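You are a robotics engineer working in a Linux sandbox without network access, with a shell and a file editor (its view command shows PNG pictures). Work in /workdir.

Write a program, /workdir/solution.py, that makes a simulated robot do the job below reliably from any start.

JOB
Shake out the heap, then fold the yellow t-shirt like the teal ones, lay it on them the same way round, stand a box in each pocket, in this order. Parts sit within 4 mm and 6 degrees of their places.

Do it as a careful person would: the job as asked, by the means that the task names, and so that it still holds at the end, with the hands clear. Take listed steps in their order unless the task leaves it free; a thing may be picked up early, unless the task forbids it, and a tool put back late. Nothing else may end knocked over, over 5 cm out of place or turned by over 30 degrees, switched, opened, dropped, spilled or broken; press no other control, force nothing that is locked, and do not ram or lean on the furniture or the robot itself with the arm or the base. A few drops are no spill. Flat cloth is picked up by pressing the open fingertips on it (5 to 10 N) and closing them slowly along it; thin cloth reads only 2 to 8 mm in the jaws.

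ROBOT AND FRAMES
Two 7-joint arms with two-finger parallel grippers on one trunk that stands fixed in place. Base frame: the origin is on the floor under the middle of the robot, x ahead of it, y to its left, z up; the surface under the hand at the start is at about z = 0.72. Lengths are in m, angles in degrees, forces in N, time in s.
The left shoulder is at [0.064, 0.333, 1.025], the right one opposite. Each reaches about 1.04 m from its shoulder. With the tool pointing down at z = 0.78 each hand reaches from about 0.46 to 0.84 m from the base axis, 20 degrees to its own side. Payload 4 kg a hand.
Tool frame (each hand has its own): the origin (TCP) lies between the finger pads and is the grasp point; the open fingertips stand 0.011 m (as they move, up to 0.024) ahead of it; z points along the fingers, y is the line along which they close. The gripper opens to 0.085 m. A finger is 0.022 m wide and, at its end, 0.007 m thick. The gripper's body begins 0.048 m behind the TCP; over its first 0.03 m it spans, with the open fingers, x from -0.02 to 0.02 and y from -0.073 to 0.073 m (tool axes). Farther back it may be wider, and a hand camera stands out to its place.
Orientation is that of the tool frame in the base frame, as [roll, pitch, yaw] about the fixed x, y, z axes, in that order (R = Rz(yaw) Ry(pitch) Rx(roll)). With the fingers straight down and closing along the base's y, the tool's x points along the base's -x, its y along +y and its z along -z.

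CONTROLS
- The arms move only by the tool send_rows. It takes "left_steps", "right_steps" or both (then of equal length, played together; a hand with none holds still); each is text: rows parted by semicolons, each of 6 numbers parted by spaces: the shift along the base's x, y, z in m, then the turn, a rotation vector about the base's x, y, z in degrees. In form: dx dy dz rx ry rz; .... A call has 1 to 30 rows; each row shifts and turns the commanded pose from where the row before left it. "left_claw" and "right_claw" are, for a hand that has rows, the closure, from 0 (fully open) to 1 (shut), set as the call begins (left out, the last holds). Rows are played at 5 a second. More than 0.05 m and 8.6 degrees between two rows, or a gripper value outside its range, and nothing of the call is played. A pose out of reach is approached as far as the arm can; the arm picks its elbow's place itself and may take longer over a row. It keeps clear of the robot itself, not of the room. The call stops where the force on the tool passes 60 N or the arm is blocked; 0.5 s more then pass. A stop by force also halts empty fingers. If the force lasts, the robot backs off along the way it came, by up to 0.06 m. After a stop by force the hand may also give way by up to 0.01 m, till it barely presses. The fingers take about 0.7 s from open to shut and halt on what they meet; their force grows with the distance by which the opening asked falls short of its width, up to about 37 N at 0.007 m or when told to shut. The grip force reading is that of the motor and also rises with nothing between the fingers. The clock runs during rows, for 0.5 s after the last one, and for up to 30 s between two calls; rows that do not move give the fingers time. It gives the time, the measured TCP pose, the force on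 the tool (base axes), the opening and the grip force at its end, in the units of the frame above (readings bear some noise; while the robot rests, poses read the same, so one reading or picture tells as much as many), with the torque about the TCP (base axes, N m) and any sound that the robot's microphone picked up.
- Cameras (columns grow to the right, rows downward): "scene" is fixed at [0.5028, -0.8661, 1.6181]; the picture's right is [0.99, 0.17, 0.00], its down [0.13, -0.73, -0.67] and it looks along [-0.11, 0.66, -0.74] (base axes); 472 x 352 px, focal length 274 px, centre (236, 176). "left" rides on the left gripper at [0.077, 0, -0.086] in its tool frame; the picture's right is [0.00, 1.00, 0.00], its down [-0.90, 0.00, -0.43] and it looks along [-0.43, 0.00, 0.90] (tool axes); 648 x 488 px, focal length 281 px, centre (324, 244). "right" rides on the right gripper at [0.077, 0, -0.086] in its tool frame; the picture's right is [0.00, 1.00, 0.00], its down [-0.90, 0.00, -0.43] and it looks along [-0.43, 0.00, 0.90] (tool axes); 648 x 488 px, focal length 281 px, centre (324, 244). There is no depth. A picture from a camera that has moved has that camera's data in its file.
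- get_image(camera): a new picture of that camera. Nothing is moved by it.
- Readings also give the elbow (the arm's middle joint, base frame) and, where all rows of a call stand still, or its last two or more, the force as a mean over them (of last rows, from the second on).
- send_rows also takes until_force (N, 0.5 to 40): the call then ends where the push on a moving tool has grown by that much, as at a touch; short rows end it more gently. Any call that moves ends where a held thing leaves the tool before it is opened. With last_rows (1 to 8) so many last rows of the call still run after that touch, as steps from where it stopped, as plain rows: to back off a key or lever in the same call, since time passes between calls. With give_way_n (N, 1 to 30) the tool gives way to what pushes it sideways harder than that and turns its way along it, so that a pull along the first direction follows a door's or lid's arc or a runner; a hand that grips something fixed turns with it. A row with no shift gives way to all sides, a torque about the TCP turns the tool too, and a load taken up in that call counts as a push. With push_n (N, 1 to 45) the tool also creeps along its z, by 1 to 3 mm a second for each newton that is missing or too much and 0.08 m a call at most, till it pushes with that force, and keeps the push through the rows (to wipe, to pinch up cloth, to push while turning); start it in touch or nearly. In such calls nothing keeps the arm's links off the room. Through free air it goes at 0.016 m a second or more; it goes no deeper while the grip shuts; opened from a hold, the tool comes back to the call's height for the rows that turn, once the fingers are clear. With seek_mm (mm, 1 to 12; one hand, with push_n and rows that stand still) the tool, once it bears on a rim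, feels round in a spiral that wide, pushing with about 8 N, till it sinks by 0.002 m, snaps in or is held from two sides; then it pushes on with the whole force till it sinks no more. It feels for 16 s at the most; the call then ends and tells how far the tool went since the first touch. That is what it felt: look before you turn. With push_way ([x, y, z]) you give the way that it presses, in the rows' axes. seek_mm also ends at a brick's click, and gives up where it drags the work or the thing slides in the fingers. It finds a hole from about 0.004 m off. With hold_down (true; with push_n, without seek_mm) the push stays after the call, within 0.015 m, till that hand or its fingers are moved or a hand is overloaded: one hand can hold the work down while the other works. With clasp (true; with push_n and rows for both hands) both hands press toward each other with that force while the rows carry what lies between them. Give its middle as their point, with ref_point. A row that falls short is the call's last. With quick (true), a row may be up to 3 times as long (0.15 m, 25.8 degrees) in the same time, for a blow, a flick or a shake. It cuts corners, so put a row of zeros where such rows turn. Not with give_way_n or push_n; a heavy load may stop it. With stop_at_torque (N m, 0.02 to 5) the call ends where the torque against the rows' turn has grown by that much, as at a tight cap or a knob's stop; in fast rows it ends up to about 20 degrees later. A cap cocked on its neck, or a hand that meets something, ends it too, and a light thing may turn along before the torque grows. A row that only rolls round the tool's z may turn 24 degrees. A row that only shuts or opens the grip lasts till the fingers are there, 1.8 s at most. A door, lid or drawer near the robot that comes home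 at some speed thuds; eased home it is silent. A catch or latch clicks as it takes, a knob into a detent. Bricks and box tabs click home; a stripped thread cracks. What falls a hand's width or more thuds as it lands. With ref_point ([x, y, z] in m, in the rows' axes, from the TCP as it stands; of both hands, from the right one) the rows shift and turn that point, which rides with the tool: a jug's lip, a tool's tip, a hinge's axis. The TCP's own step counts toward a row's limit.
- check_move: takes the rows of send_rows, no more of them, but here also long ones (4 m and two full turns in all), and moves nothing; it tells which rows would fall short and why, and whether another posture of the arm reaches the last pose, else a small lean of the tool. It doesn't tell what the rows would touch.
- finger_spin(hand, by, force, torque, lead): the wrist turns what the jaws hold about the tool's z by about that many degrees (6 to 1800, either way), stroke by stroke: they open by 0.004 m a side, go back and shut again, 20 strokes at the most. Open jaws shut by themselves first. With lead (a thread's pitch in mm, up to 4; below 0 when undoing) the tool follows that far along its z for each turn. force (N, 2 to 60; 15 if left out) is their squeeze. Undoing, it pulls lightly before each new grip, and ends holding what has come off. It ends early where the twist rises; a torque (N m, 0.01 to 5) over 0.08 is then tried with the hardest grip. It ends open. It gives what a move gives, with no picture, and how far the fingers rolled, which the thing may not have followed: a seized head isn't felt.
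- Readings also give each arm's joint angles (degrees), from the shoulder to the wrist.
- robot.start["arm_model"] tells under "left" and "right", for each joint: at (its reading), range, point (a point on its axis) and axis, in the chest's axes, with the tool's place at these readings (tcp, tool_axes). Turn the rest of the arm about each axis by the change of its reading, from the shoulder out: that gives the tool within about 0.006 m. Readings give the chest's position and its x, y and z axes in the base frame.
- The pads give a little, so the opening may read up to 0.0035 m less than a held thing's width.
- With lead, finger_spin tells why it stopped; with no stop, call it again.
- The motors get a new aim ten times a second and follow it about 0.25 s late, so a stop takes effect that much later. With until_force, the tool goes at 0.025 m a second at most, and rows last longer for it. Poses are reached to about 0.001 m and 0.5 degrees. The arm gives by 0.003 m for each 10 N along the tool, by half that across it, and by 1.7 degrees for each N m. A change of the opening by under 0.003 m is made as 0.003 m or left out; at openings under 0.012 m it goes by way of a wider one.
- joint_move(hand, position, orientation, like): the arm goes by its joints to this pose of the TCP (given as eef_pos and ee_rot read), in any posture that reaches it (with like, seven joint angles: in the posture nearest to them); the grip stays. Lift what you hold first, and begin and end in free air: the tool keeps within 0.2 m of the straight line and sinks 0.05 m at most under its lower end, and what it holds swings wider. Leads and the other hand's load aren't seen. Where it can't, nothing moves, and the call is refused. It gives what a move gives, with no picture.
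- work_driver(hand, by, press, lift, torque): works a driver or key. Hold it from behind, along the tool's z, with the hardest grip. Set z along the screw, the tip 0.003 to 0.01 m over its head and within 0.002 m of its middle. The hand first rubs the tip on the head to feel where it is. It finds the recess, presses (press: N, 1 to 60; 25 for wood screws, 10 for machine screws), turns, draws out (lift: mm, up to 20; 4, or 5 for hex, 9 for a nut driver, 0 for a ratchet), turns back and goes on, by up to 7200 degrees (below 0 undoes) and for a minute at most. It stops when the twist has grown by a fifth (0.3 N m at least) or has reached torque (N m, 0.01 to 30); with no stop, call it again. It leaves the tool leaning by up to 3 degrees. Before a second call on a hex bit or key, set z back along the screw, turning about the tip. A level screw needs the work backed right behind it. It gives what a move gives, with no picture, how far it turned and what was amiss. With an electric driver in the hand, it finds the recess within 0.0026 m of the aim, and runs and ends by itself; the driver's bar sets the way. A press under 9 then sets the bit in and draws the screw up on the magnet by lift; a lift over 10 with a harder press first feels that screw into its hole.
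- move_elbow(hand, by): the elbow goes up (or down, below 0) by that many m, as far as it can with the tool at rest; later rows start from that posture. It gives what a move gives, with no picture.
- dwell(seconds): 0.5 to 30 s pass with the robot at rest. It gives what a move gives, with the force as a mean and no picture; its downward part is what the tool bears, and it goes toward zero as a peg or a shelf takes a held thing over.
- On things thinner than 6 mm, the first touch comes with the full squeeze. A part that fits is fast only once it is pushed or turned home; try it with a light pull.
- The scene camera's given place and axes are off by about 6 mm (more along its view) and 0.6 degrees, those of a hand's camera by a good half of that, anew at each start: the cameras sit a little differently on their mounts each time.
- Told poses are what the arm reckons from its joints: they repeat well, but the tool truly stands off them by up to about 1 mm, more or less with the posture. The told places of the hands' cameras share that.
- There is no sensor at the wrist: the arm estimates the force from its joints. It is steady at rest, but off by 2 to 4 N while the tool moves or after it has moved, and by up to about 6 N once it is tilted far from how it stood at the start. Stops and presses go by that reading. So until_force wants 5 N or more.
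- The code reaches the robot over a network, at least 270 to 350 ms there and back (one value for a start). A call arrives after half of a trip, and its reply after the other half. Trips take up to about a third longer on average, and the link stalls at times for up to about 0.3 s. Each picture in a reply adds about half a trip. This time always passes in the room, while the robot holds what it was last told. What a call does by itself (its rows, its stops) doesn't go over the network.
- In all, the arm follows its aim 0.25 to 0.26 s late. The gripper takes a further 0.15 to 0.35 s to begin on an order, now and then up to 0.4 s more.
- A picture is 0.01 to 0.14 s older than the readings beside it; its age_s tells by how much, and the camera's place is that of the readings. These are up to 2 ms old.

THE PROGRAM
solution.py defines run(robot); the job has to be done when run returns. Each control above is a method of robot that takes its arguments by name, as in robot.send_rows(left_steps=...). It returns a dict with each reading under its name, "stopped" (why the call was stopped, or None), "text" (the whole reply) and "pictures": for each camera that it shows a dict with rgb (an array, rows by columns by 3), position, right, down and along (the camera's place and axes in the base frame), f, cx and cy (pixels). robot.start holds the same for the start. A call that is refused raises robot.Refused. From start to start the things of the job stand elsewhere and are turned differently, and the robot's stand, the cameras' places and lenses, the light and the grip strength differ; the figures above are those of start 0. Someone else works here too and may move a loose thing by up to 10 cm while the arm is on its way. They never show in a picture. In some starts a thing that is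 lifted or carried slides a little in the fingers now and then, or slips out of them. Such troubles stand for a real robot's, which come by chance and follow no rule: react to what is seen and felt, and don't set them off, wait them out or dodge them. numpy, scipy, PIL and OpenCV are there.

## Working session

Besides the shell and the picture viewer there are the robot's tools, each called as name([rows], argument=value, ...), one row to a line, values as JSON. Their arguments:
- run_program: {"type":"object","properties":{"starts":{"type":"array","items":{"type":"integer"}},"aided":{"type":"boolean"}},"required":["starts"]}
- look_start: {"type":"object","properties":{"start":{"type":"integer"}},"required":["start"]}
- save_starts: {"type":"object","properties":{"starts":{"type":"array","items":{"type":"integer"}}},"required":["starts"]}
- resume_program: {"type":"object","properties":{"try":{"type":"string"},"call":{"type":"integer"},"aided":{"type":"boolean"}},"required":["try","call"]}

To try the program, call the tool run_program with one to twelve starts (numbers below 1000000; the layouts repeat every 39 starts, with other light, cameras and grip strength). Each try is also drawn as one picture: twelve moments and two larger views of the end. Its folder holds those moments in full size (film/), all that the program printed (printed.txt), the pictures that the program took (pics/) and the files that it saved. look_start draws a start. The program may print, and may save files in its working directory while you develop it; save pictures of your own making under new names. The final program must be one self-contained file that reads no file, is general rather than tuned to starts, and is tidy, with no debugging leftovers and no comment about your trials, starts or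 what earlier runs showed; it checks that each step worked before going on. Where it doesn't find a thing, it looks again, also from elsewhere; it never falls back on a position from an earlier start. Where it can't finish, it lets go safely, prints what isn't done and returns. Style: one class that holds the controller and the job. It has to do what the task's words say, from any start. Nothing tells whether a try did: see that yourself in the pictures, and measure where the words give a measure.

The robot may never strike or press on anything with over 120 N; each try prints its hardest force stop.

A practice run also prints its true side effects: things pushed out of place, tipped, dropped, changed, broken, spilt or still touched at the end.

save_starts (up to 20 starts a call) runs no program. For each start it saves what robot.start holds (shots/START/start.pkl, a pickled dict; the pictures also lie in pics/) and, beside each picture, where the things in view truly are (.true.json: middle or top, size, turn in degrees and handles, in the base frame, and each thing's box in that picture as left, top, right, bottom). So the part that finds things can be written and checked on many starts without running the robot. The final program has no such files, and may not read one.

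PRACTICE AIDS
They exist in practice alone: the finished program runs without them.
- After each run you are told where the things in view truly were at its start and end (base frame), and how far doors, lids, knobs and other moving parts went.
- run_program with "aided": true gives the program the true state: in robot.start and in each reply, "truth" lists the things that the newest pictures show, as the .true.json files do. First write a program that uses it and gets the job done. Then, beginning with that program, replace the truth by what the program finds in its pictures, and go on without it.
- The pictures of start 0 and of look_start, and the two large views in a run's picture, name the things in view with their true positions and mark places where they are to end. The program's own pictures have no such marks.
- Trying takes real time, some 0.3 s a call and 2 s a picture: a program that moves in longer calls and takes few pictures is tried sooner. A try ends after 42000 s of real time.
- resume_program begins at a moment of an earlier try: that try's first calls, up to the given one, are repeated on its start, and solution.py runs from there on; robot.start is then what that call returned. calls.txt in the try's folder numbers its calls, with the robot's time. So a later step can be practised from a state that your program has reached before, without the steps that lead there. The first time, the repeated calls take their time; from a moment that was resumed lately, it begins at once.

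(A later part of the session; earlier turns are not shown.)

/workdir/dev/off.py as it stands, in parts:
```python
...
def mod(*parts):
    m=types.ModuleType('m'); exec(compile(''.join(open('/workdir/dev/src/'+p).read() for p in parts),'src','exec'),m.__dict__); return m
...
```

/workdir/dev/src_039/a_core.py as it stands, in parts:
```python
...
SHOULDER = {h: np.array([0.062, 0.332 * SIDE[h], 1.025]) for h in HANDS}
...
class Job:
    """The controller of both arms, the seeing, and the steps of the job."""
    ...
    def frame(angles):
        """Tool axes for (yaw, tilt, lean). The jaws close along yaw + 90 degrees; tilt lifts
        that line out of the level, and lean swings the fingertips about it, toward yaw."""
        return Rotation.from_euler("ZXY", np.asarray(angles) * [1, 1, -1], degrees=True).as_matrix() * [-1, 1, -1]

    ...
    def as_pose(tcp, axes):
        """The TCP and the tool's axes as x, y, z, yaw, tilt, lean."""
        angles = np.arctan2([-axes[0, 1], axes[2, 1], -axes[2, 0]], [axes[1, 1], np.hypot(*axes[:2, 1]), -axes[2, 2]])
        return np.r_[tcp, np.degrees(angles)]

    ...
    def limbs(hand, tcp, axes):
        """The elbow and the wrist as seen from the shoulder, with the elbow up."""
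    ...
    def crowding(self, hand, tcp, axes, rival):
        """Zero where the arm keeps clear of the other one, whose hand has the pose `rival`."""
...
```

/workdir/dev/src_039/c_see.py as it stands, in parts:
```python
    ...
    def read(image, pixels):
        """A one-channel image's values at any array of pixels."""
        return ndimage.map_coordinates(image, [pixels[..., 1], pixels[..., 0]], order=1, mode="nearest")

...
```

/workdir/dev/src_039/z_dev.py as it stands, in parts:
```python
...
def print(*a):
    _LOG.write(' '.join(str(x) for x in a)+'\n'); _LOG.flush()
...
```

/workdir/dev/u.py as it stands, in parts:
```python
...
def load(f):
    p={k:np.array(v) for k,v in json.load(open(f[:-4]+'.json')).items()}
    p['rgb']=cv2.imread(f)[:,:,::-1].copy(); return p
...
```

View /workdir/dev/a1.png

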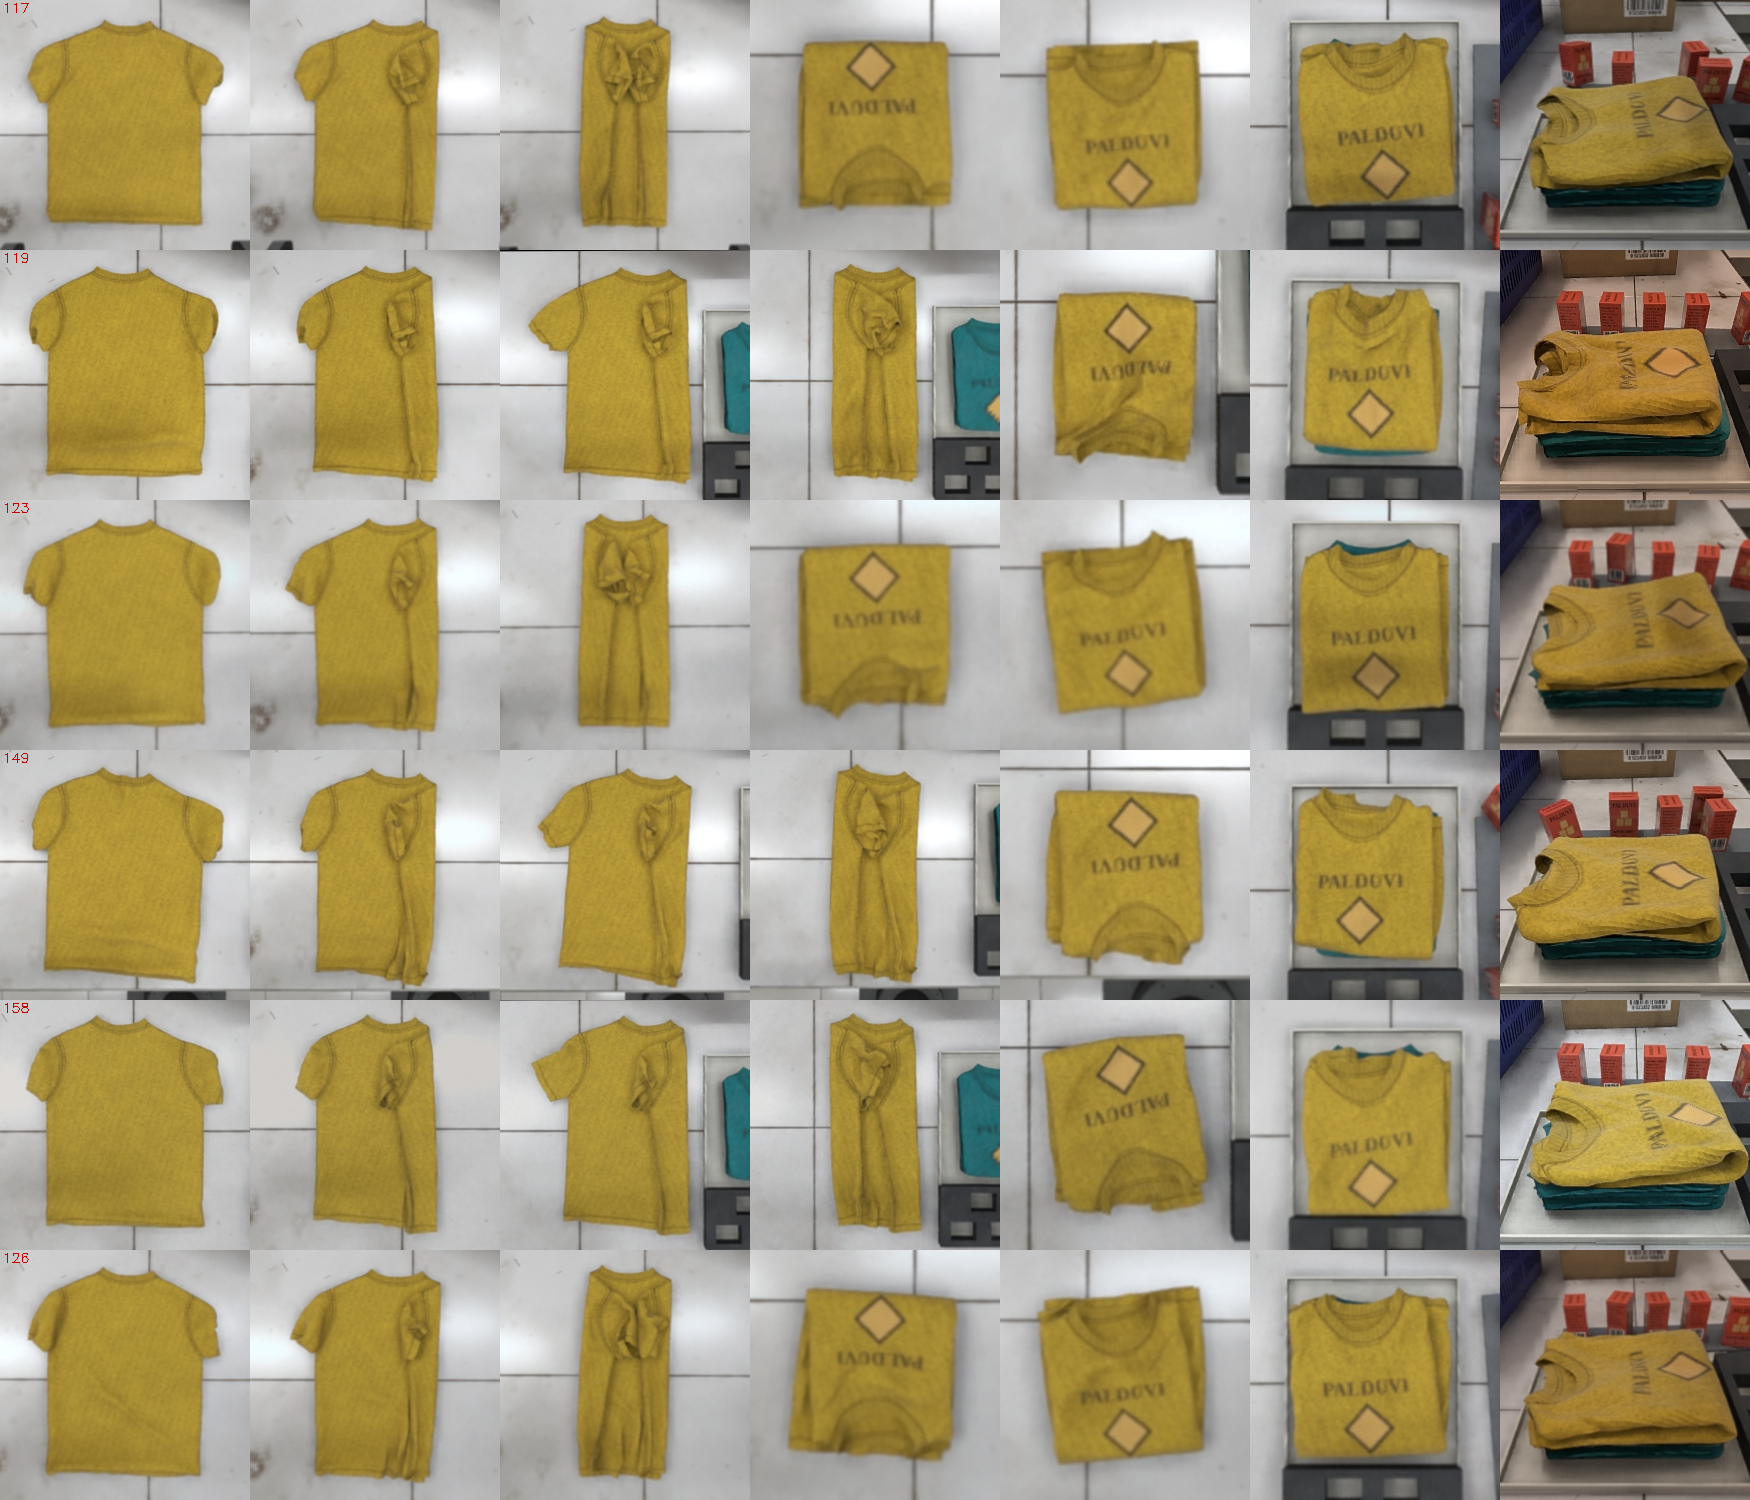

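View /workdir/dev/a2.png

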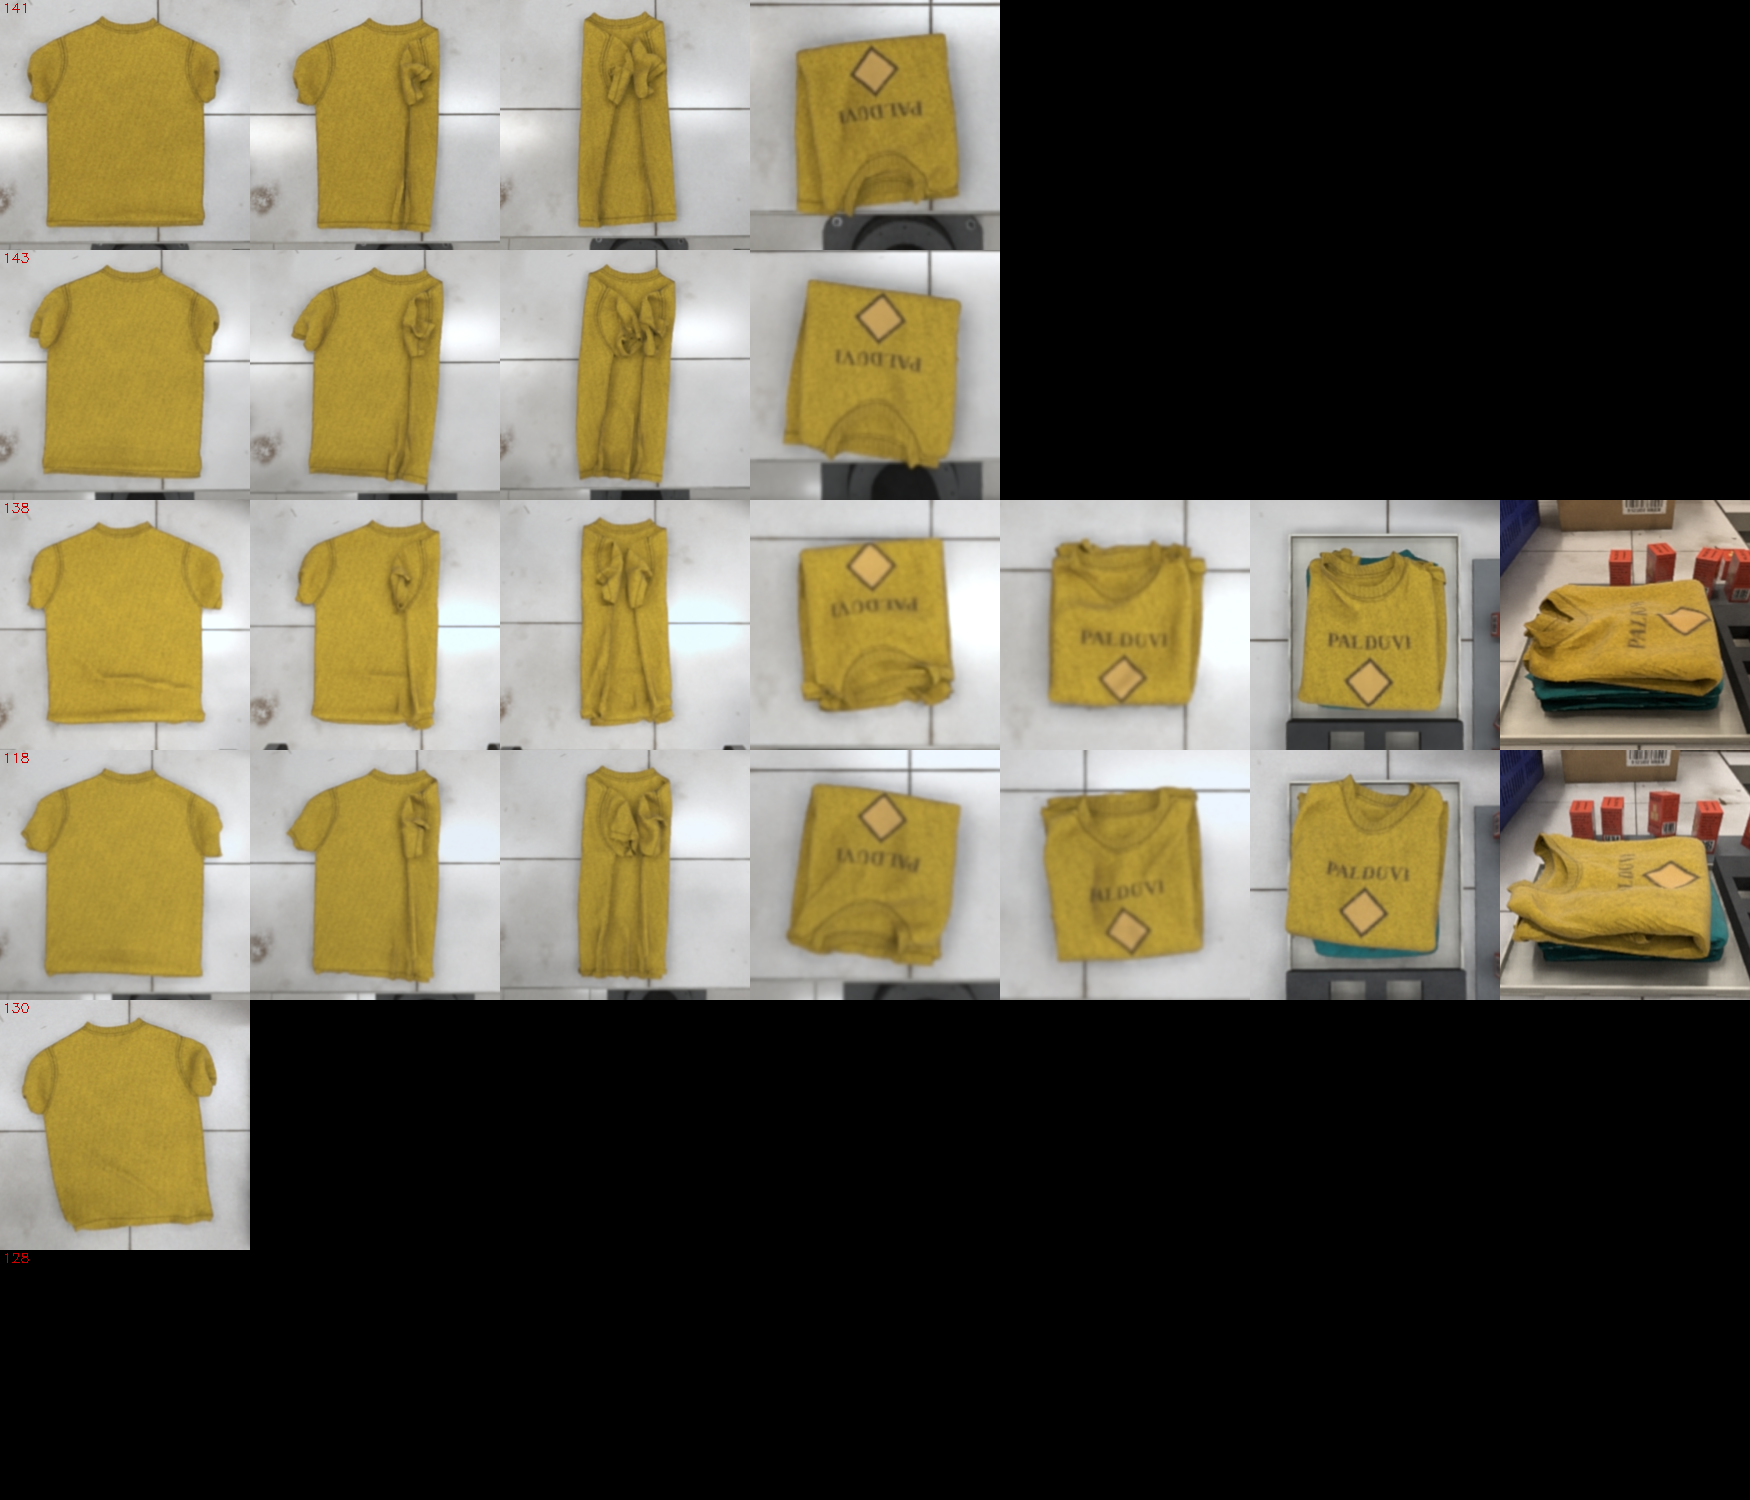

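```bash
cd /workdir/runs; for s in 117 119 123 149 158 126 141 143 138 118; do echo == $s; awk '/flat lack/{f=1} f&&/ state /{if(g)exit} f&&/ u\+ /{g=1} f' 039_start$s/log.txt | grep -E ' u\+ | packet |on pile|^the |^a move' | sed -e 's/^#[0-9]* t=[0-9]* //' -e 's/, /,/g' | cut -c1-150; done
```

```text
== 117
v -0.002 0.421 u+ [161,160,160,161,162,182,204,199,169] u- [160,158,157,156,157,166,197,200,158]
v -0.013 0.419 u+ [154,158,158,157,157,158,193,199,177] u- [87,90,91,92,92,91,93,95,96]
v -0.002 0.428 u+ [77,81,85,84,85,85,85,84,82] u- [96,96,95,94,91,89,89,92,93]
v 0.001 0.210 u+ [98,101,102,102] u- [89,91,88,83]
packet [0.411 0.123 0.733] -179 L=0.208 W=0.192 filled=0.97 u=-0.004 d=0.032 room=0.009 out=0.003
packet [0.433 0.002 0.733] 2 L=0.207 W=0.192 filled=0.97 u=-0.003 d=0.031 room=0.010 out=0.002
on pile [-1. -2.  2. 12.]
packet [ 0.518 -0.333  0.779] 5 L=0.209 W=0.197 filled=0.95 u=-0.004 d=0.035 room=0.009 out=0.007
== 119
v -0.003 0.426 u+ [159,156,157,155,155,154,190,189,162] u- [157,162,164,165,165,171,190,194,162]
v -0.012 0.426 u+ [159,156,155,154,152,151,187,187,171,95] u- [90,93,95,93,92,90,90,87,85,83]
v -0.008 0.431 u+ [164,163,159,158,155,151,207,228,195,104] u- [87,91,92,93,91,91,92,93,93,89]
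v -0.012 0.430 u+ [82,85,85,83,82,79,80,77,76,73] u- [82,86,87,88,87,86,87,89,89,86]
v 0.000 0.208 u+ [88,91,92,91] u- [77,80,82,83]
packet [0.406 0.161 0.733] 180 L=0.208 W=0.176 filled=0.95 u=0.003 d=0.046 room=-0.004 out=0.008
packet [0.433 0.239 0.733] -0 L=0.208 W=0.174 filled=0.91 u=0.006 d=0.037 room=-0.003 out=0.011
on pile [  6. -15.  -3.  -3.]
packet [ 0.526 -0.079  0.779] -2 L=0.210 W=0.175 filled=0.93 u=0.003 d=0.046 room=-0.004 out=0.008
== 123
v -0.003 0.420 u+ [159,157,160,160,161,179,208,200,165] u- [156,155,155,154,156,177,191,191,152]
v -0.013 0.418 u+ [148,145,147,146,148,151,206,193,166] u- [91,96,98,99,99,100,98,99,97]
v -0.004 0.425 u+ [76,76,78,76,74,70,69,67,65] u- [105,105,105,103,103,104,102,104,103]
v -0.009 0.205 u+ [81,84,86,87,88] u- [94,99,98,97,95]
packet [0.346 0.032 0.733] 180 L=0.211 W=0.184 filled=0.93 u=0.000 d=0.042 room=-0.011 out=0.016
packet [ 0.379 -0.005  0.733] 7 L=0.208 W=0.190 filled=0.94 u=0.005 d=0.040 room=-0.004 out=0.010
on pile [-10.   3.   6.   5.]
packet [ 0.459 -0.378  0.779] 1 L=0.215 W=0.194 filled=0.94 u=-0.001 d=0.045 room=0.003 out=0.007
== 149
v -0.014 0.421 u+ [154,154,154,154,154,155,186,187,172] u- [153,156,161,160,162,182,200,202,170]
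v -0.020 0.417 u+ [142,141,143,144,145,146,180,182,166,98] u- [79,88,91,92,92,91,90,89,89,85]
v -0.010 0.431 u+ [78,162,157,156,154,150,202,212,175,114] u- [83,88,91,88,88,89,90,91,92,85]
v -0.011 0.426 u+ [78,85,89,89,91,90,90,90,89,86] u- [87,88,89,85,81,80,79,79,81,67]
v 0.001 0.212 u+ [100,101,103,101,94] u- [89,89,88,84,82]
packet [0.462 0.153 0.733] 180 L=0.212 W=0.194 filled=0.92 u=0.010 d=0.038 room=0.004 out=0.008
packet [0.491 0.146 0.733] 0 L=0.212 W=0.198 filled=0.90 u=0.006 d=0.038 room=0.004 out=0.008
on pile [ 7. -5. 11. -1.]
packet [ 0.621 -0.173  0.779] -4 L=0.215 W=0.194 filled=0.90 u=0.009 d=0.046 room=-0.001 out=0.008
== 158
v -0.005 0.428 u+ [158,157,156,155,154,153,192,185,165] u- [161,161,162,163,165,203,204,196,159]
v -0.019 0.424 u+ [154,157,154,151,150,149,189,182,166,107] u- [88,89,91,90,89,90,88,86,84,79]
v -0.006 0.439 u+ [120,163,157,154,150,149,196,214,189,121] u- [89,89,91,91,91,93,92,94,94,87]
v -0.009 0.434 u+ [78,84,89,90,90,89,91,90,89,88] u- [86,85,86,84,81,82,81,80,80,74]
v 0.011 0.226 u+ [98,102,105,107,110] u- [80,86,80,71,63]
packet [0.404 0.178 0.733] -173 L=0.218 W=0.187 filled=0.92 u=0.003 d=0.040 room=0.006 out=0.009
packet [0.435 0.239 0.733] 2 L=0.215 W=0.192 filled=0.92 u=0.005 d=0.033 room=0.010 out=0.008
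on pile [-11.   5.   3.   3.]
packet [ 0.506 -0.077  0.779] 0 L=0.216 W=0.188 filled=0.93 u=0.004 d=0.043 room=0.003 out=0.006
== 126
v -0.004 0.421 u+ [158,154,157,158,159,170,199,189,162] u- [157,155,157,158,156,190,187,183,147]
v -0.012 0.417 u+ [145,144,147,148,149,150,199,188,155] u- [84,91,94,95,98,97,98,99,100]
v -0.008 0.421 u+ [77,82,85,86,87,86,85,84,80] u- [96,97,96,95,93,92,90,91,89]
v 0.011 0.215 u+ [108,107,105,100] u- [90,90,89,87]
packet [0.408 0.148 0.733] 176 L=0.202 W=0.200 filled=0.96 u=0.002 d=0.033 room=0.001 out=0.004
packet [0.43  0.049 0.733] 5 L=0.203 W=0.200 filled=0.96 u=0.004 d=0.030 room=0.006 out=0.003
on pile [ -2. -11.  10.  11.]
packet [ 0.521 -0.278  0.779] 3 L=0.207 W=0.204 filled=0.93 u=0.006 d=0.035 room=0.005 out=0.008
the folded shirt is not of the pile's size
== 141
v -0.002 0.431 u+ [162,161,161,162,162,170,200,204,179] u- [163,160,160,161,159,159,183,190,175]
v -0.011 0.426 u+ [146,144,147,147,149,155,194,198,172,85] u- [85,89,93,96,96,97,97,98,98,94]
v -0.009 0.435 u+ [86,90,92,91,93,91,93,93,92,92] u- [111,108,103,99,93,87,81,77,75,68]
v -0.028 0.202 u+ [98,101,103,102,103] u- [99,100,97,91,82]
packet [0.444 0.074 0.733] -174 L=0.214 W=0.206 filled=0.92 u=0.009 d=0.039 room=0.001 out=0.009
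the folded shirt is not of the pile's size
== 143
v -0.002 0.427 u+ [161,158,159,160,162,176,200,190,163] u- [161,157,158,158,156,158,173,182,160]
v -0.008 0.424 u+ [152,151,151,151,153,156,201,189,157] u- [85,91,93,96,97,97,97,99,98]
v -0.009 0.424 u+ [74,83,86,88,89,90,89,89,87] u- [94,95,95,95,94,93,91,94,92]
v -0.027 0.198 u+ [104,103,101,94,88] u- [98,101,102,99,101]
packet [0.392 0.069 0.733] 172 L=0.214 W=0.207 filled=0.92 u=-0.003 d=0.035 room=0.012 out=0.011
the folded shirt is not of the pile's size
== 138
v -0.003 0.409 u+ [159,156,158,159,160,194,193,187,143] u- [160,155,156,156,157,199,202,196,135]
v -0.021 0.402 u+ [157,156,153,153,151,153,185,180,156] u- [84,89,91,93,96,96,97,101,102]
v -0.011 0.409 u+ [81,83,85,86,85,87,88,90,88] u- [103,98,97,92,87,85,81,81,81]
v -0.010 0.202 u+ [101,103,106,106,105] u- [80,80,77,73,69]
packet [ 0.387 -0.127  0.733] -176 L=0.205 W=0.185 filled=0.96 u=0.003 d=0.029 room=0.010 out=0.003
packet [ 0.428 -0.125  0.733] -2 L=0.202 W=0.188 filled=0.94 u=0.002 d=0.033 room=0.003 out=0.006
on pile [-7. -6.  5.  3.]
packet [ 0.514 -0.581  0.779] -5 L=0.203 W=0.185 filled=0.93 u=0.003 d=0.034 room=-0.003 out=0.008
the folded shirt is not of the pile's size
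== 118
v -0.007 0.418 u+ [158,158,159,159,160,192,214,194,163] u- [159,158,158,159,158,189,188,191,157]
v -0.012 0.416 u+ [152,151,150,152,153,156,211,191,158] u- [90,90,93,95,95,93,94,94,93]
v -0.008 0.420 u+ [79,81,85,87,87,84,85,84,81] u- [93,92,93,93,93,91,91,92,89]
v 0.000 0.216 u+ [98,94,90,85,78] u- [87,99,101,103,104]
packet [0.468 0.143 0.733] 171 L=0.207 W=0.192 filled=0.96 u=-0.002 d=0.033 room=0.007 out=0.005
packet [0.493 0.05  0.733] 5 L=0.205 W=0.192 filled=0.96 u=0.002 d=0.032 room=0.007 out=0.004
on pile [ 16. -16.  21.   4.]
packet [ 0.632 -0.268  0.779] -7 L=0.210 W=0.194 filled=0.93 u=-0.003 d=0.043 room=0.002 out=0.010
the shirt does not lie square on the pile
```

```bash
cd /workdir/runs; awk '/flat lack/{f=1} f' 039_start130/log.txt | head -14 | cut -c1-260; echo; grep -n -B12 -A3 'slipped\|left the tool' 039_start128/log.txt | head -40 | cut -c1-230
```

```text
#62 t=177 flat lack=0.001 bent=-0.044
#62 t=177 v -0.009 0.429 u+ [139, 156, 162, 165, 166, 166, 201, 201, 181, 101] u- [154, 151, 152, 154, 155, 154, 196, 193, 171, 87]
#64 t=185 press | l [350, -1, 745, -173, 0, 0] F[0, -1, 4] gap 0.0353 j[4, -6, -51, 29] | r [647, -6, 746, -173, 0, 3] F[-1, 1, 4] gap 0.0353 j[-17, 16, -28, 72]
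#66 t=194 pinched | l [349, -2, 755, -173, 0, 0] F[0, -1, 0] gap 0.0036 j[4, -6, -51, 31] | r [647, -6, 756, -173, 0, 3] F[-2, 0, 0] gap 0.0032 j[-17, 16, -28, 72]
  #67 !! [] stopped in row 16 (left hand): the arm was blocked (arm near the other arm); the commanded [-12, 53, -42, 132, 10, -3, -29] [56, 73, 12, 37, 21, 69, -48]
a move was stopped: stopped in row 16 (left hand): the arm was blocked (arm near the other arm); the commanded pose is now the measured one
  #71 pic left open 0.72 top 0.759 mid [0.519, 0.177, 0.726] size [0.245 0.366] neck [0.719, 0.172, 0.722]
#71 t=205 state ['fold'] area=0.108 up=False 
#72 t=210 press | l [316, 249, 746, 158, 0, 0] F[1, -1, 9] gap 0.0353 j[-15, 66, -62, 10]
#74 t=214 pinched | l [317, 249, 755, 158, 0, 0] F[0, -1, 0] gap 0.0036 j[-21, 61, -58, 14]
reset left [-11.  24. -60.  58.  26. 103. -39.]
  #82 pic left open 0.49 top 0.754 mid [0.522, 0.146, 0.732] size [0.447 0.117] neck [0.571, 0.077, 0.722]
#82 t=241 state ['drag'] area=0.072 up=False 
#83 t=246 press | l [507, 400, 746, -93, 0, 0] F[0, -2, 6] gap 0.0356 j[20, -25, -55, 33] | r [479, -65, 745, 86, 0, 0] F[0, 0, 2] gap 0.0356 j[16, -20, -109, 38]

17-#27 t=70 press | l [933, 649, 745, 177, 0, -57] F[0, 1, 5] gap 0.0356 j[-39, -12, 65, 20]
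18-#29 t=78 pinched | l [932, 648, 754, 177, 0, -57] F[0, 3, 1] gap 0.0061 j[-38, -12, 64, 20]
19-  #36 pic left open 0.37 top 0.763 mid [0.607, 0.183, 0.734] size [0.047 0.439] neck [0.631, 0.19, 0.754]
20-#36 t=100 state ['drag'] area=0.051 up=False 
21-#37 t=106 press | l [615, 391, 747, -100, 0, 0] F[0, 0, 7] gap 0.0353 j[10, -11, -65, 46] | r [543, -11, 745, 80, 0, 0] F[-2, -1, 3] gap 0.0356 j[20, -21, -119, 50]
22-#39 t=114 pinched | l [615, 391, 756, -100, 0, 0] F[-1, 0, -1] gap 0.0065 j[11, -11, -65, 46] | r [542, -12, 756, 80, 0, 0] F[0, 0, 0] gap 0.0043 j[20, -21, -119, 52]
23-#41 t=119 stretch | l [391, 376, 1143, -91, 0, 0] F[0, 1, 1] gap 0.0065 j[18, -1, -80, 92] | r [392, -38, 1143, 90, -3, 0] F[-1, 0, 0] gap 0.0040 j[22, -4, -127, 92]
24-#43 t=124 hanging | l [391, 373, 1143, -91, 0, 0] F[-1, 0, 2] gap 0.0065 j[17, -1, -81, 92] | r [391, -36, 1143, 90, -3, 0] F[-3, 0, 0] gap 0.0040 j[21, -4, -127, 92]
25-  #49 pic left open 0.66 top 0.761 mid [0.599, 0.197, 0.728] size [0.23  0.303] neck [0.7, 0.182, 0.722]
26-#49 t=139 state ['drag', 'sleeves'] area=0.094 up=False square=True cover=0.666
27-#50 t=145 press | l [457, 361, 745, -99, 1, 0] F[-1, -1, 6] gap 0.0356 j[8, -14, -63, 23] | r [416, 81, 745, 81, 0, 0] F[-2, -1, 5] gap 0.0356 j[17, -20, -133, 44]
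28-#52 t=152 pinched | l [457, 361, 756, -98, 0, 0] F[0, -1, 0] gap 0.0036 j[9, -14, -63, 25] | r [416, 80, 756, 81, 0, 1] F[0, 0, 1] gap 0.0047 j[17, -19, -133, 45]
29:  #54 !! [] stopped in row 7 (right hand): the held thing left the tool; the commanded pose is now the [20, -7, 18, 83, 2, 92, -92] [62, 11, 21, 66, -3, 89, -131]
30-#54 t=158 stretch | l [388, 336, 1214, -90, 12, 0] F[-1, 1, 1] gap 0.0036 j[18, 2, -92, 92] | r [388, -2, 1215, 90, -12, 9] F[0, -3, 2] gap 0.0000 j[21, -3, -131, 89]
31:the cloth slipped from the fingers
32-  #61 pic left open 0.16 top 0.83 mid [0.638, 0.158, 0.755] size [0.113 0.14 ] neck [0.628, 0.198, 0.721]
33-#61 t=175 state ['drag', 'sleeves', 'failed'] area=0.022 up=False 
34-#62 t=180 press | l [570, 197, 750, 166, 0, -1] F[0, -2, 12] gap 0.0374 j[-3, 3, -3, 40]
```

```bash
cd /workdir/dev; cat > t21.py <<'E'
import re,sys,glob,numpy as np
# half-fold poses vs. result
for d in sorted(sum([glob.glob(f'../runs/{r}_start*') for r in sys.argv[1].split(',')],[])):
    L=open(d+'/log.txt').read().split('\n')
    for i,l in enumerate(L):
        if ' half ' in l:
            P=lambda s:[eval(x) for x in re.findall(r'[lr] (\[[-\d, ]+\]) F',s)]
            pin=[x for x in L[:i] if ' pinched ' in x][-1]; prof=[x for x in L[:i] if ' u+ ' in x][-1]
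            up,um=[np.array(eval(x)) for x in re.findall(r'u[+-] (\[[-\d, ]+\])',prof)]
            pk=[x for x in L[i:i+8] if ' packet ' in x]
            a,b=P(pin),P(l)
            if len(a)<2 or len(b)<2: continue
            g=re.findall(r'gap (\S+)',pin)
            print(d[8:].replace('start',''),'yaw',a[0][3],a[1][3],'tl',a[0][4:],a[1][4:],'->',b[0][3:],b[1][3:],'g',[int(float(x)*1e4) for x in g],'w',(up+um)[[0,1,4,7]],'|',re.sub(r'.*\] ','',pk[0]).split(' room')[0].replace('filled','f') if pk else '')
E
python t21.py 038,039 | sed 's/, /,/g'
```

```text
038_102 yaw -91 74 tl [0,27] [3,27] -> [-91,21,6] [104,-21,3] g [20,20] w [161 171 169 171] | 179 L=0.209 W=0.183 f=0.95 u=0.000 d=0.040
038_104 yaw -90 91 tl [0,6] [0,12] -> [-90,15,3] [91,-18,6] g [23,28] w [173 175 177 167] | -170 L=0.207 W=0.183 f=0.97 u=-0.002 d=0.037
038_110 yaw -82 68 tl [0,6] [3,33] -> [-83,6,9] [127,-21,-6] g [36,23] w [157 202 171 165] | -170 L=0.213 W=0.238 f=0.80 u=0.020 d=0.032
038_78 yaw -87 64 tl [0,6] [3,15] -> [-86,9,3] [124,-21,-3] g [44,23] w [172 179 178 173] | -175 L=0.209 W=0.188 f=0.95 u=-0.003 d=0.038
038_80 yaw -81 68 tl [0,6] [3,33] -> [-82,0,18] [128,-15,0] g [21,28] w [182 217 167 172] | -170 L=0.207 W=0.240 f=0.85 u=-0.003 d=0.031
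038_84 yaw -83 97 tl [0,6] [0,6] -> [-83,6,3] [97,-12,12] g [32,23] w [182 182 180 174] | -171 L=0.218 W=0.186 f=0.93 u=-0.004 d=0.054
038_87 yaw -93 72 tl [0,6] [3,18] -> [-92,6,6] [102,-18,3] g [28,51] w [167 175 173 171] | 176 L=0.206 W=0.185 f=0.95 u=0.004 d=0.035
038_89 yaw -72 47 tl [-3,27] [6,33] -> [-102,21,3] [137,-18,-9] g [35,23] w [171 191 175 171] | 173 L=0.205 W=0.195 f=0.92 u=-0.004 d=0.038
038_90 yaw -90 90 tl [0,6] [0,30] -> [-90,9,3] [89,-21,6] g [22,22] w [165 169 171 172] | 180 L=0.212 W=0.186 f=0.96 u=-0.001 d=0.031
038_91 yaw -91 75 tl [0,6] [3,27] -> [-91,6,3] [104,-18,3] g [46,19] w [171 177 184 169] | 179 L=0.210 W=0.191 f=0.95 u=-0.002 d=0.040
038_94 yaw -91 74 tl [0,24] [3,34] -> [-91,18,6] [104,-21,0] g [36,23] w [172 179 179 167] | 180 L=0.210 W=0.186 f=0.94 u=0.003 d=0.045
038_99 yaw -93 88 tl [0,15] [0,6] -> [-92,18,6] [87,-9,3] g [23,19] w [174 176 178 177] | 177 L=0.208 W=0.190 f=0.96 u=-0.006 d=0.029
039_117 yaw -91 74 tl [0,6] [3,24] -> [-91,12,0] [104,-18,3] g [20,23] w [173 177 176 176] | -179 L=0.208 W=0.192 f=0.97 u=-0.004 d=0.032
039_118 yaw -107 73 tl [3,6] [3,30] -> [-77,15,9] [102,-21,3] g [23,36] w [172 173 180 176] | 171 L=0.207 W=0.192 f=0.96 u=-0.002 d=0.033
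039_119 yaw -91 75 tl [0,6] [3,24] -> [-90,6,3] [105,-18,3] g [23,31] w [164 171 169 166] | 180 L=0.208 W=0.176 f=0.95 u=0.003 d=0.046
039_123 yaw -92 73 tl [0,6] [3,6] -> [-92,9,6] [103,-9,3] g [47,44] w [181 181 177 171] | 180 L=0.211 W=0.184 f=0.93 u=0.000 d=0.042
039_126 yaw -93 72 tl [0,6] [3,18] -> [-93,6,6] [102,-18,6] g [31,25] w [173 179 180 175] | 176 L=0.202 W=0.200 f=0.96 u=0.002 d=0.033
039_138 yaw -90 90 tl [0,12] [0,6] -> [-90,15,6] [90,-6,3] g [45,28] w [184 181 172 171] | -176 L=0.205 W=0.185 f=0.96 u=0.003 d=0.029
039_141 yaw -77 73 tl [-3,24] [3,24] -> [-107,21,0] [103,-21,3] g [21,55] w [197 198 186 170] | -174 L=0.214 W=0.206 f=0.92 u=0.009 d=0.039
039_143 yaw -93 87 tl [0,6] [0,6] -> [-93,15,3] [87,-18,6] g [19,19] w [168 178 183 183] | 172 L=0.214 W=0.207 f=0.92 u=-0.003 d=0.035
039_149 yaw -91 74 tl [0,6] [3,30] -> [-91,16,6] [103,-21,3] g [45,20] w [165 173 172 169] | 180 L=0.212 W=0.194 f=0.92 u=0.010 d=0.038
039_158 yaw -88 77 tl [0,6] [3,30] -> [-88,6,-3] [107,-18,3] g [40,16] w [164 169 171 170] | -173 L=0.218 W=0.187 f=0.92 u=0.003 d=0.040
```

```bash
cd /workdir/dev; cat > t22.py <<'E'
import re,sys,glob,numpy as np
for d in sorted(sum([glob.glob(f'../runs/{r}_start*') for r in sys.argv[1].split(',')],[])):
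    L=open(d+'/log.txt').read().split('\n')
    for i,l in enumerate(L):
        if 'on pile' in l:
            tr=[x for x in L[:i] if ' pic right' in x][-1]; pk=[x for x in L[i:i+8] if ' packet ' in x]
            m=re.search(r'open (\S+) top (\S+) mid (\[.*?\]) size (\[.*?\]) neck (\[.*?\]) ?(.*)',tr)
            c=np.array(eval(m[6])) if m[6] else None
            az=np.degrees(np.arctan2(*(c[1]-c[0])[1::-1]))%90 if c is not None else 0
            print(d[8:].replace('start',''),re.search(r'\[.*?\]',l)[0],'open',m[1],'top',m[2],m[4],'az %.0f'%((az+45)%90-45),'|',re.sub(r'.*\] ','',pk[0]).replace('filled','f') if pk else '')
E
python t22.py 038,039; python - <<'E'
import json,glob
f=glob.glob('/workdir/shots/1/*scene*.true.json')+glob.glob('/workdir/shots/1/pics/*scene*.true.json')
d=json.load(open(f[0])); d=d if isinstance(d,list) else d.get('things',d)
for t in d:
    if 'shirt' in t['name']: print(t)
E
```

```text
038_102 [  9. -15.   4.   8.] open 0.27 top 0.802 [0.2   0.187] az -6 | -2 L=0.209 W=0.190 f=0.94 u=0.000 d=0.049 room=-0.008 out=0.006
038_102 [  6. -14.   2.   9.] open 0.27 top 0.802 [0.171 0.2  ] az -5 | -1 L=0.209 W=0.190 f=0.94 u=0.000 d=0.047 room=-0.007 out=0.005
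038_84 [-4. -2.  3.  3.] open 0.25 top 0.807 [0.137 0.2  ] az 0 | -0 L=0.216 W=0.188 f=0.90 u=-0.002 d=0.060 room=-0.015 out=0.010
038_87 [-1. -9. 10.  4.] open 0.26 top 0.804 [0.19  0.187] az -2 | -3 L=0.211 W=0.189 f=0.94 u=0.001 d=0.043 room=0.001 out=0.009
038_87 [-4. -9. 10.  1.] open 0.26 top 0.804 [0.19  0.188] az -3 | -3 L=0.211 W=0.190 f=0.94 u=0.001 d=0.043 room=-0.000 out=0.009
038_89 [-7. -3.  4. 21.] open 0.28 top 0.807 [0.19  0.198] az 0 | 0 L=0.211 W=0.208 f=0.88 u=0.004 d=0.049 room=-0.003 out=0.014
038_90 [-9. -7.  3.  4.] open 0.26 top 0.808 [0.17  0.203] az 2 | 0 L=0.205 W=0.190 f=0.94 u=-0.004 d=0.033 room=0.008 out=0.006
038_90 [-11.  -6.   8.  -1.] open 0.26 top 0.808 [0.17  0.203] az 2 | 0 L=0.205 W=0.190 f=0.94 u=-0.005 d=0.033 room=0.007 out=0.006
038_91 [-2. -2.  7.  8.] open 0.29 top 0.799 [0.196 0.202] az -2 | 0 L=0.218 W=0.198 f=0.92 u=-0.003 d=0.045 room=-0.002 out=0.012
038_91 [-4.  1. 11.  4.] open 0.29 top 0.799 [0.196 0.201] az -1 | -1 L=0.220 W=0.197 f=0.92 u=-0.004 d=0.048 room=-0.001 out=0.012
038_94 [ 2. -6.  8.  3.] open 0.27 top 0.802 [0.194 0.188] az -3 | -3 L=0.213 W=0.188 f=0.94 u=0.001 d=0.049 room=-0.005 out=0.011
038_94 [ 0. -7. 10. -2.] open 0.27 top 0.802 [0.195 0.188] az -3 | -3 L=0.214 W=0.188 f=0.94 u=0.001 d=0.050 room=-0.007 out=0.013
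038_99 [ 17. -18.   3.  11.] open 0.26 top 0.811 [0.19  0.189] az -5 | -3 L=0.210 W=0.190 f=0.92 u=0.001 d=0.041 room=0.000 out=0.010
039_117 [-1. -2.  2. 12.] open 0.27 top 0.801 [0.188 0.199] az 3 | 5 L=0.209 W=0.197 f=0.95 u=-0.004 d=0.035 room=0.009 out=0.007
039_118 [ 16. -16.  21.   4.] open 0.27 top 0.808 [0.184 0.188] az -5 | -7 L=0.210 W=0.194 f=0.93 u=-0.003 d=0.043 room=0.002 out=0.010
039_119 [  6. -15.  -3.  -3.] open 0.25 top 0.807 [0.148 0.189] az 3 | -2 L=0.210 W=0.175 f=0.93 u=0.003 d=0.046 room=-0.004 out=0.008
039_123 [-10.   3.   6.   5.] open 0.26 top 0.802 [0.186 0.198] az 0 | 1 L=0.215 W=0.194 f=0.94 u=-0.001 d=0.045 room=0.003 out=0.007
039_126 [ -2. -11.  10.  11.] open 0.28 top 0.8 [0.202 0.196] az 1 | 3 L=0.207 W=0.204 f=0.93 u=0.006 d=0.035 room=0.005 out=0.008
039_138 [-7. -6.  5.  3.] open 0.25 top 0.817 [0.188 0.176] az -8 | -5 L=0.203 W=0.185 f=0.93 u=0.003 d=0.034 room=-0.003 out=0.008
039_149 [ 7. -5. 11. -1.] open 0.27 top 0.801 [0.185 0.175] az -1 | -4 L=0.215 W=0.194 f=0.90 u=0.009 d=0.046 room=-0.001 out=0.008
039_158 [-11.   5.   3.   3.] open 0.26 top 0.806 [0.182 0.195] az -0 | 0 L=0.216 W=0.188 f=0.93 u=0.004 d=0.043 room=0.003 out=0.006
{'name': 'yellow t-shirt', 'centre': [0.837, 0.527, 0.752], 'corners': [[0.959, 0.563, 0.728], [0.891, 0.622, 0.722], [0.731, 0.465, 0.723], [0.778, 0.43, 0.724]], 'top_z': 0.831, 'own_corners': [[0.834, 0.447, 0.721], [0.833, 0.52, 0.721], [0.94, 0.567, 0.721], [0.755, 0.479, 0.721]], 'lies_open': 0.21, 'neck': [0.868, 0.608, 0.725], 'box': [282, 260, 343, 343]}
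{'name': 'folded teal t-shirt', 'centre': [0.617, -0.278, 0.755], 'size': [0.189, 0.229, 0.021], 'yaw': -90.0, 'tilt': 0, 'foot_top_z': [0.745, 0.766], 'box': [96, 138, 159, 188]}
{'name': 'folded teal t-shirt', 'centre': [0.62, -0.282, 0.734], 'size': [0.189, 0.229, 0.021], 'yaw': -90.0, 'tilt': 0, 'foot_top_z': [0.722, 0.746], 'box': [98, 152, 160, 191]}
```

```bash
cd /workdir/dev; cat off.py | head -40; cat t19.py; grep -n "^ *6[5-8] \|^6[5-8]" ../runs/039_start130/calls.txt | cut -c1-200; ls ../runs/039_start130/ ../runs/039_start130/film
```

```text
import sys,types,json,glob,cv2,numpy as np
from types import SimpleNamespace as NS
def mod(*parts):
    m=types.ModuleType('m'); exec(compile(''.join(open('/workdir/dev/src/'+p).read() for p in parts),'src','exec'),m.__dict__); return m
def pic(J,f):
    p=NS(**json.load(open(f[:-4]+'.json'))); p.rgb=cv2.imread(f)[:,:,::-1].copy(); return J.balanced(p)
def things(s): return json.load(open(f'/workdir/shots/{s%39}/pics/000_scene.true.json'))['things']
def tray(s): return np.array([t for t in things(s) if t['name']=='prize tray'][0]['centre'])
def canvas(J,p,c,half=0.3,res=0.002):
    pts,col=J.top_view(p,np.array(c,float),half,res); im=np.clip(col*200,0,255).astype('u1')[::-1,::-1,::-1].copy(); n=im.shape[0]
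    return im,lambda q:(int(round(n-1-(q[1]-c[1]+half)/res)),int(round(n-1-(q[0]-c[0]+half)/res)))
def grid(ims,k):
    z=ims[0]*0; ims=ims+[z]*(-len(ims)%k); cv2.imwrite('/workdir/dev/a.png',np.vstack([np.hstack(ims[i:i+k]) for i in range(0,len(ims),k)]))
def shots(run):
    """call number -> picture file"""
    d=f'/workdir/runs/{run}'; fs=[f for f in sorted(glob.glob(d+'/pics/*.png'),key=lambda f:int(f.split('/')[-1].split('_')[0])) if not f.split('/')[-1].startswith('000')]
    ns=[int(l.split()[0]) for l in open(d+'/calls.txt') if 'get_image' in l]
    return dict(zip(ns[-len(fs):],fs))
from off import *
import pickle,sys
m=mod('a_core.py','b_cloth.py'); J=m.Job(NS(start={})); J.note=lambda *a:0; X,Y,Z=m.X,m.Y,m.Z
np.set_printoptions(linewidth=200,suppress=True)
slack=int(sys.argv[1])
for r in pickle.load(open('states.pkl','rb')):
    sh=NS(**r['sh'])
    if r['ops'][-1:]!=['hem'] or r['run'][:3] not in('038',): continue
    hem=J.find_hem(sh); frame=hem and J.flat_frame(sh,hem,J.find_neck(sh))
    if not frame or J.print_share(sh,hem,.15,.35)>.02: continue
    J.pile=np.array([r['t'][0]+.056,r['t'][1],.766]); s=f"{r['run'][9:]:>3} "
    for side in (-1,1):
        outward=side*frame.across; us,vs=J.local(sh.outline,frame); sleeve=min(vs[np.argmax(side*us+.35*vs-9*(vs<.22))]-.008,.35); arcs=[]
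        for v,beyond,lands in ((sleeve,.004,.018),(.028,.009,.012)):
            line=.093+beyond; u=J.edge(sh,frame,side,v,.004)-.014; base=J.at(frame.origin+v*frame.up,.72)
            arcs.append(J.arc(base+u*outward,base+(2*line-u+.012)*outward+lands*Z,.75*(u-line),45))
        far,near=m.HANDS[::side]; plans={}
        for h,points in ((far,arcs[0]),(near,arcs[1]))*2: plans[h]=J.plan(h,points,J.azimuth(outward),slack,camera=X,flip=True,rivals=plans.get(m.OTHER[h]))
        cr=max(J.crowding(far,a[:3],J.frame(a[3:]),b) for a,b in zip(plans[far],plans[near]))
        for h in (far,near):
            P=np.array(plans[h]); bt=np.linspace(P[:-1],P[1:],6).reshape(-1,6); st=J.strain(h,bt[:,:3],J.frame(bt[:,3:])).max()
            s+=f"| {h[0]} y{J.wrap(P[0,3]-180):4.0f} {P[0,4]:3.0f},{P[0,5]:3.0f}>{P[-1,4]:3.0f},{P[-1,5]:3.0f} s{st:2.0f} "
        s+=f"cr{cr:3.0f} |"
    print(s)
65:65 191.2 s send_rows
66:66 193.7 s send_rows
67:67 198.0 s send_rows
68:68 199.7 s send_rows
../runs/039_start130/:
calls.txt
film
film.png
log.txt
pics
printed.txt
solution.py

../runs/039_start130/film:
00_0s.png
01_21s.png
02_45s.png
03_72s.png
04_99s.png
05_119s.png
06_150s.png
07_183s.png
08_218s.png
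09_262s.png
10_315s.png
11_354s.png
```

```bash
cd /workdir/dev; grep -l "near the other arm" ../runs/0[23]*/log.txt; grep -h "near the other arm" ../runs/03*/log.txt | grep '!!' | cut -c1-200
```

```text
../runs/025_start32/log.txt
../runs/026_start14/log.txt
../runs/026_start4/log.txt
../runs/026_start8/log.txt
../runs/039_start130/log.txt
  #67 !! [] stopped in row 16 (left hand): the arm was blocked (arm near the other arm); the commanded [-12, 53, -42, 132, 10, -3, -29] [56, 73, 12, 37, 21, 69, -48]
```

```bash
cd /workdir/dev; cat > t23.py <<'E'
from off import *
import pickle
from scipy.spatial.transform import Rotation as R
from scipy.spatial.distance import cdist
np.set_printoptions(precision=3,suppress=True,linewidth=160)
st=pickle.load(open('/workdir/shots/0/start.pkl','rb')); AM=st['arm_model']; ch=np.array([0,0,1.025])
def fk(h,q):
    a=AM[h]; js=a['joints'] if 'joints' in a else a
    T=np.eye(4); pts=[]
    for j,v in zip(js,q):
        p,ax=np.array(j['point']),np.array(j['axis']); pts.append((T@np.r_[p,1])[:3]+ch)
        M=np.eye(4); M[:3,:3]=R.from_rotvec(ax*np.radians(v-j['at'])).as_matrix(); M[:3,3]=p-M[:3,:3]@p; T=T@M
    pts.append((T@np.r_[a['tcp'],1])[:3]+ch); return np.array(pts),T[:3,:3]@np.array(a['tool_axes']).T
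if __name__=='__main__':
    m=mod('a_core.py','b_cloth.py'); J=m.Job(NS(start={}))
    l,Rl=fk('left',[-12,53,-42,132,10,-3,-29]); r,Rr=fk('right',[56,73,12,37,21,69,-48])
    print(l[[1,3,5,7]],r[[1,3,5,7]],sep='\n'); pl,pr=J.as_pose(l[-1],Rl),J.as_pose(r[-1],Rr); print(pl,pr)
    seg=lambda P:np.concatenate([np.linspace(a,b,10) for a,b in zip(P[[1,3,5]],P[[3,5,7]])])
    D=cdist(seg(l),seg(r)); k=np.unravel_index(D.argmin(),D.shape); print(D.min(),k,seg(l)[k[0]],seg(r)[k[1]])
    print('crowd',J.crowding('left',pl[:3],J.frame(pl[3:]),pr), [x+m.SHOULDER['left'] for x in J.limbs('left',pl[:3],J.frame(pl[3:]))],[x+m.SHOULDER['right'] for x in J.limbs('right',pr[:3],J.frame(pr[3:]))])
    for P,RR in((l,Rl),(r,Rr)): print('cam',P[-1]+RR@m.CAMERA)
E
python t23.py; grep -h 'pinched' ../runs/039_start130/log.txt | sed -n 6,7p | cut -c1-200;  grep -h -B3 -A1 '#62 t=177 flat' ../runs/039_start130/log.txt | cut -c1-220
```

```text
#85 t=251 pinched | l [507, 398, 756, -93, 0, 0] F[1, -2, 0] gap 0.0043 j[20, -25, -56, 34] | r [478, -65, 756, 86, 0, 1] F[-1, 0, 0] gap 0.0036 j[16, -20, -109, 39]
#98 t=285 pinched | l [344, 285, 756, -57, 0, 0] F[0, -1, -1] gap 0.0036 j[14, -38, -94, 13] | r [567, -52, 755, 124, 0, 0] F[0, 1, -1] gap 0.0040 j[12, -13, -75, 50]
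#57 t=163 hanging | l [269, 333, 1215, -90, 18, 3] F[0, -5, 0] gap 0.0032 j[8, 2, -94, 91] | r [274, 7, 1217, 90, -3, 12] F[0, 5, 1] gap 0.0029 j[-9, -4, -145, 92]
  #62 pic left open 0.9 top 0.753 mid [0.521, 0.162, 0.725] size [0.354 0.363] neck [0.717, 0.182, 0.722]
#62 t=177 state ['drag', 'sleeves', 'hem'] area=0.136 up=False square=True cover=0.994
#62 t=177 flat lack=0.001 bent=-0.044
#62 t=177 v -0.009 0.429 u+ [139, 156, 162, 165, 166, 166, 201, 201, 181, 101] u- [154, 151, 152, 154, 155, 154, 196, 193, 171, 87]Traceback (most recent call last):
  File "/workdir/dev/t23.py", line 16, in <module>
    l,Rl=fk('left',[-12,53,-42,132,10,-3,-29]); r,Rr=fk('right',[56,73,12,37,21,69,-48])
         ~~^^^^^^^^^^^^^^^^^^^^^^^^^^^^^^^^^^^
  File "/workdir/dev/t23.py", line 11, in fk
    p,ax=np.array(j['point']),np.array(j['axis']); pts.append((T@np.r_[p,1])[:3]+ch)
                  ~^^^^^^^^^
TypeError: string indices must be integers, not 'str'
```

```bash
cd /workdir/dev; python - <<'E'
import pickle
st=pickle.load(open('/workdir/shots/0/start.pkl','rb')); print(str(st['arm_model']['left'])[:700])
E
```

```text
{'at': [53.11, 25.77, 4.8, 77.17, -2.14, 77.15, 131.7], 'range': [[-175.0, 175.0], [-126.0, 126.0], [-175.0, 175.0], [2.0, 145.0], [-175.0, 175.0], [-117.0, 117.0], [-175.0, 175.0]], 'point': [[0.06, 0.33, -0.1284], [0.0643, 0.3332, 0.0], [0.1243, 0.2639, 0.1895], [0.1744, 0.1865, 0.3787], [0.3048, 0.0306, 0.3321], [0.3733, -0.0466, 0.3085], [0.3732, -0.0467, 0.141]], 'axis': [[0.0, 0.0, -1.0], [0.7998, 0.6003, 0.0], [0.261, -0.3477, 0.9005], [0.7518, 0.6584, 0.0364], [0.6484, -0.728, -0.2225], [0.7467, 0.6651, -0.0001], [-0.0002, 0.0, -1.0]], 'slides': [False, False, False, False, False, False, False], 'tcp': [0.3731, -0.0467, -0.001], 'tool_axes': [[-1.0, 0.0002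, 0.0002], [0.0002, 1.0, 0.0
```

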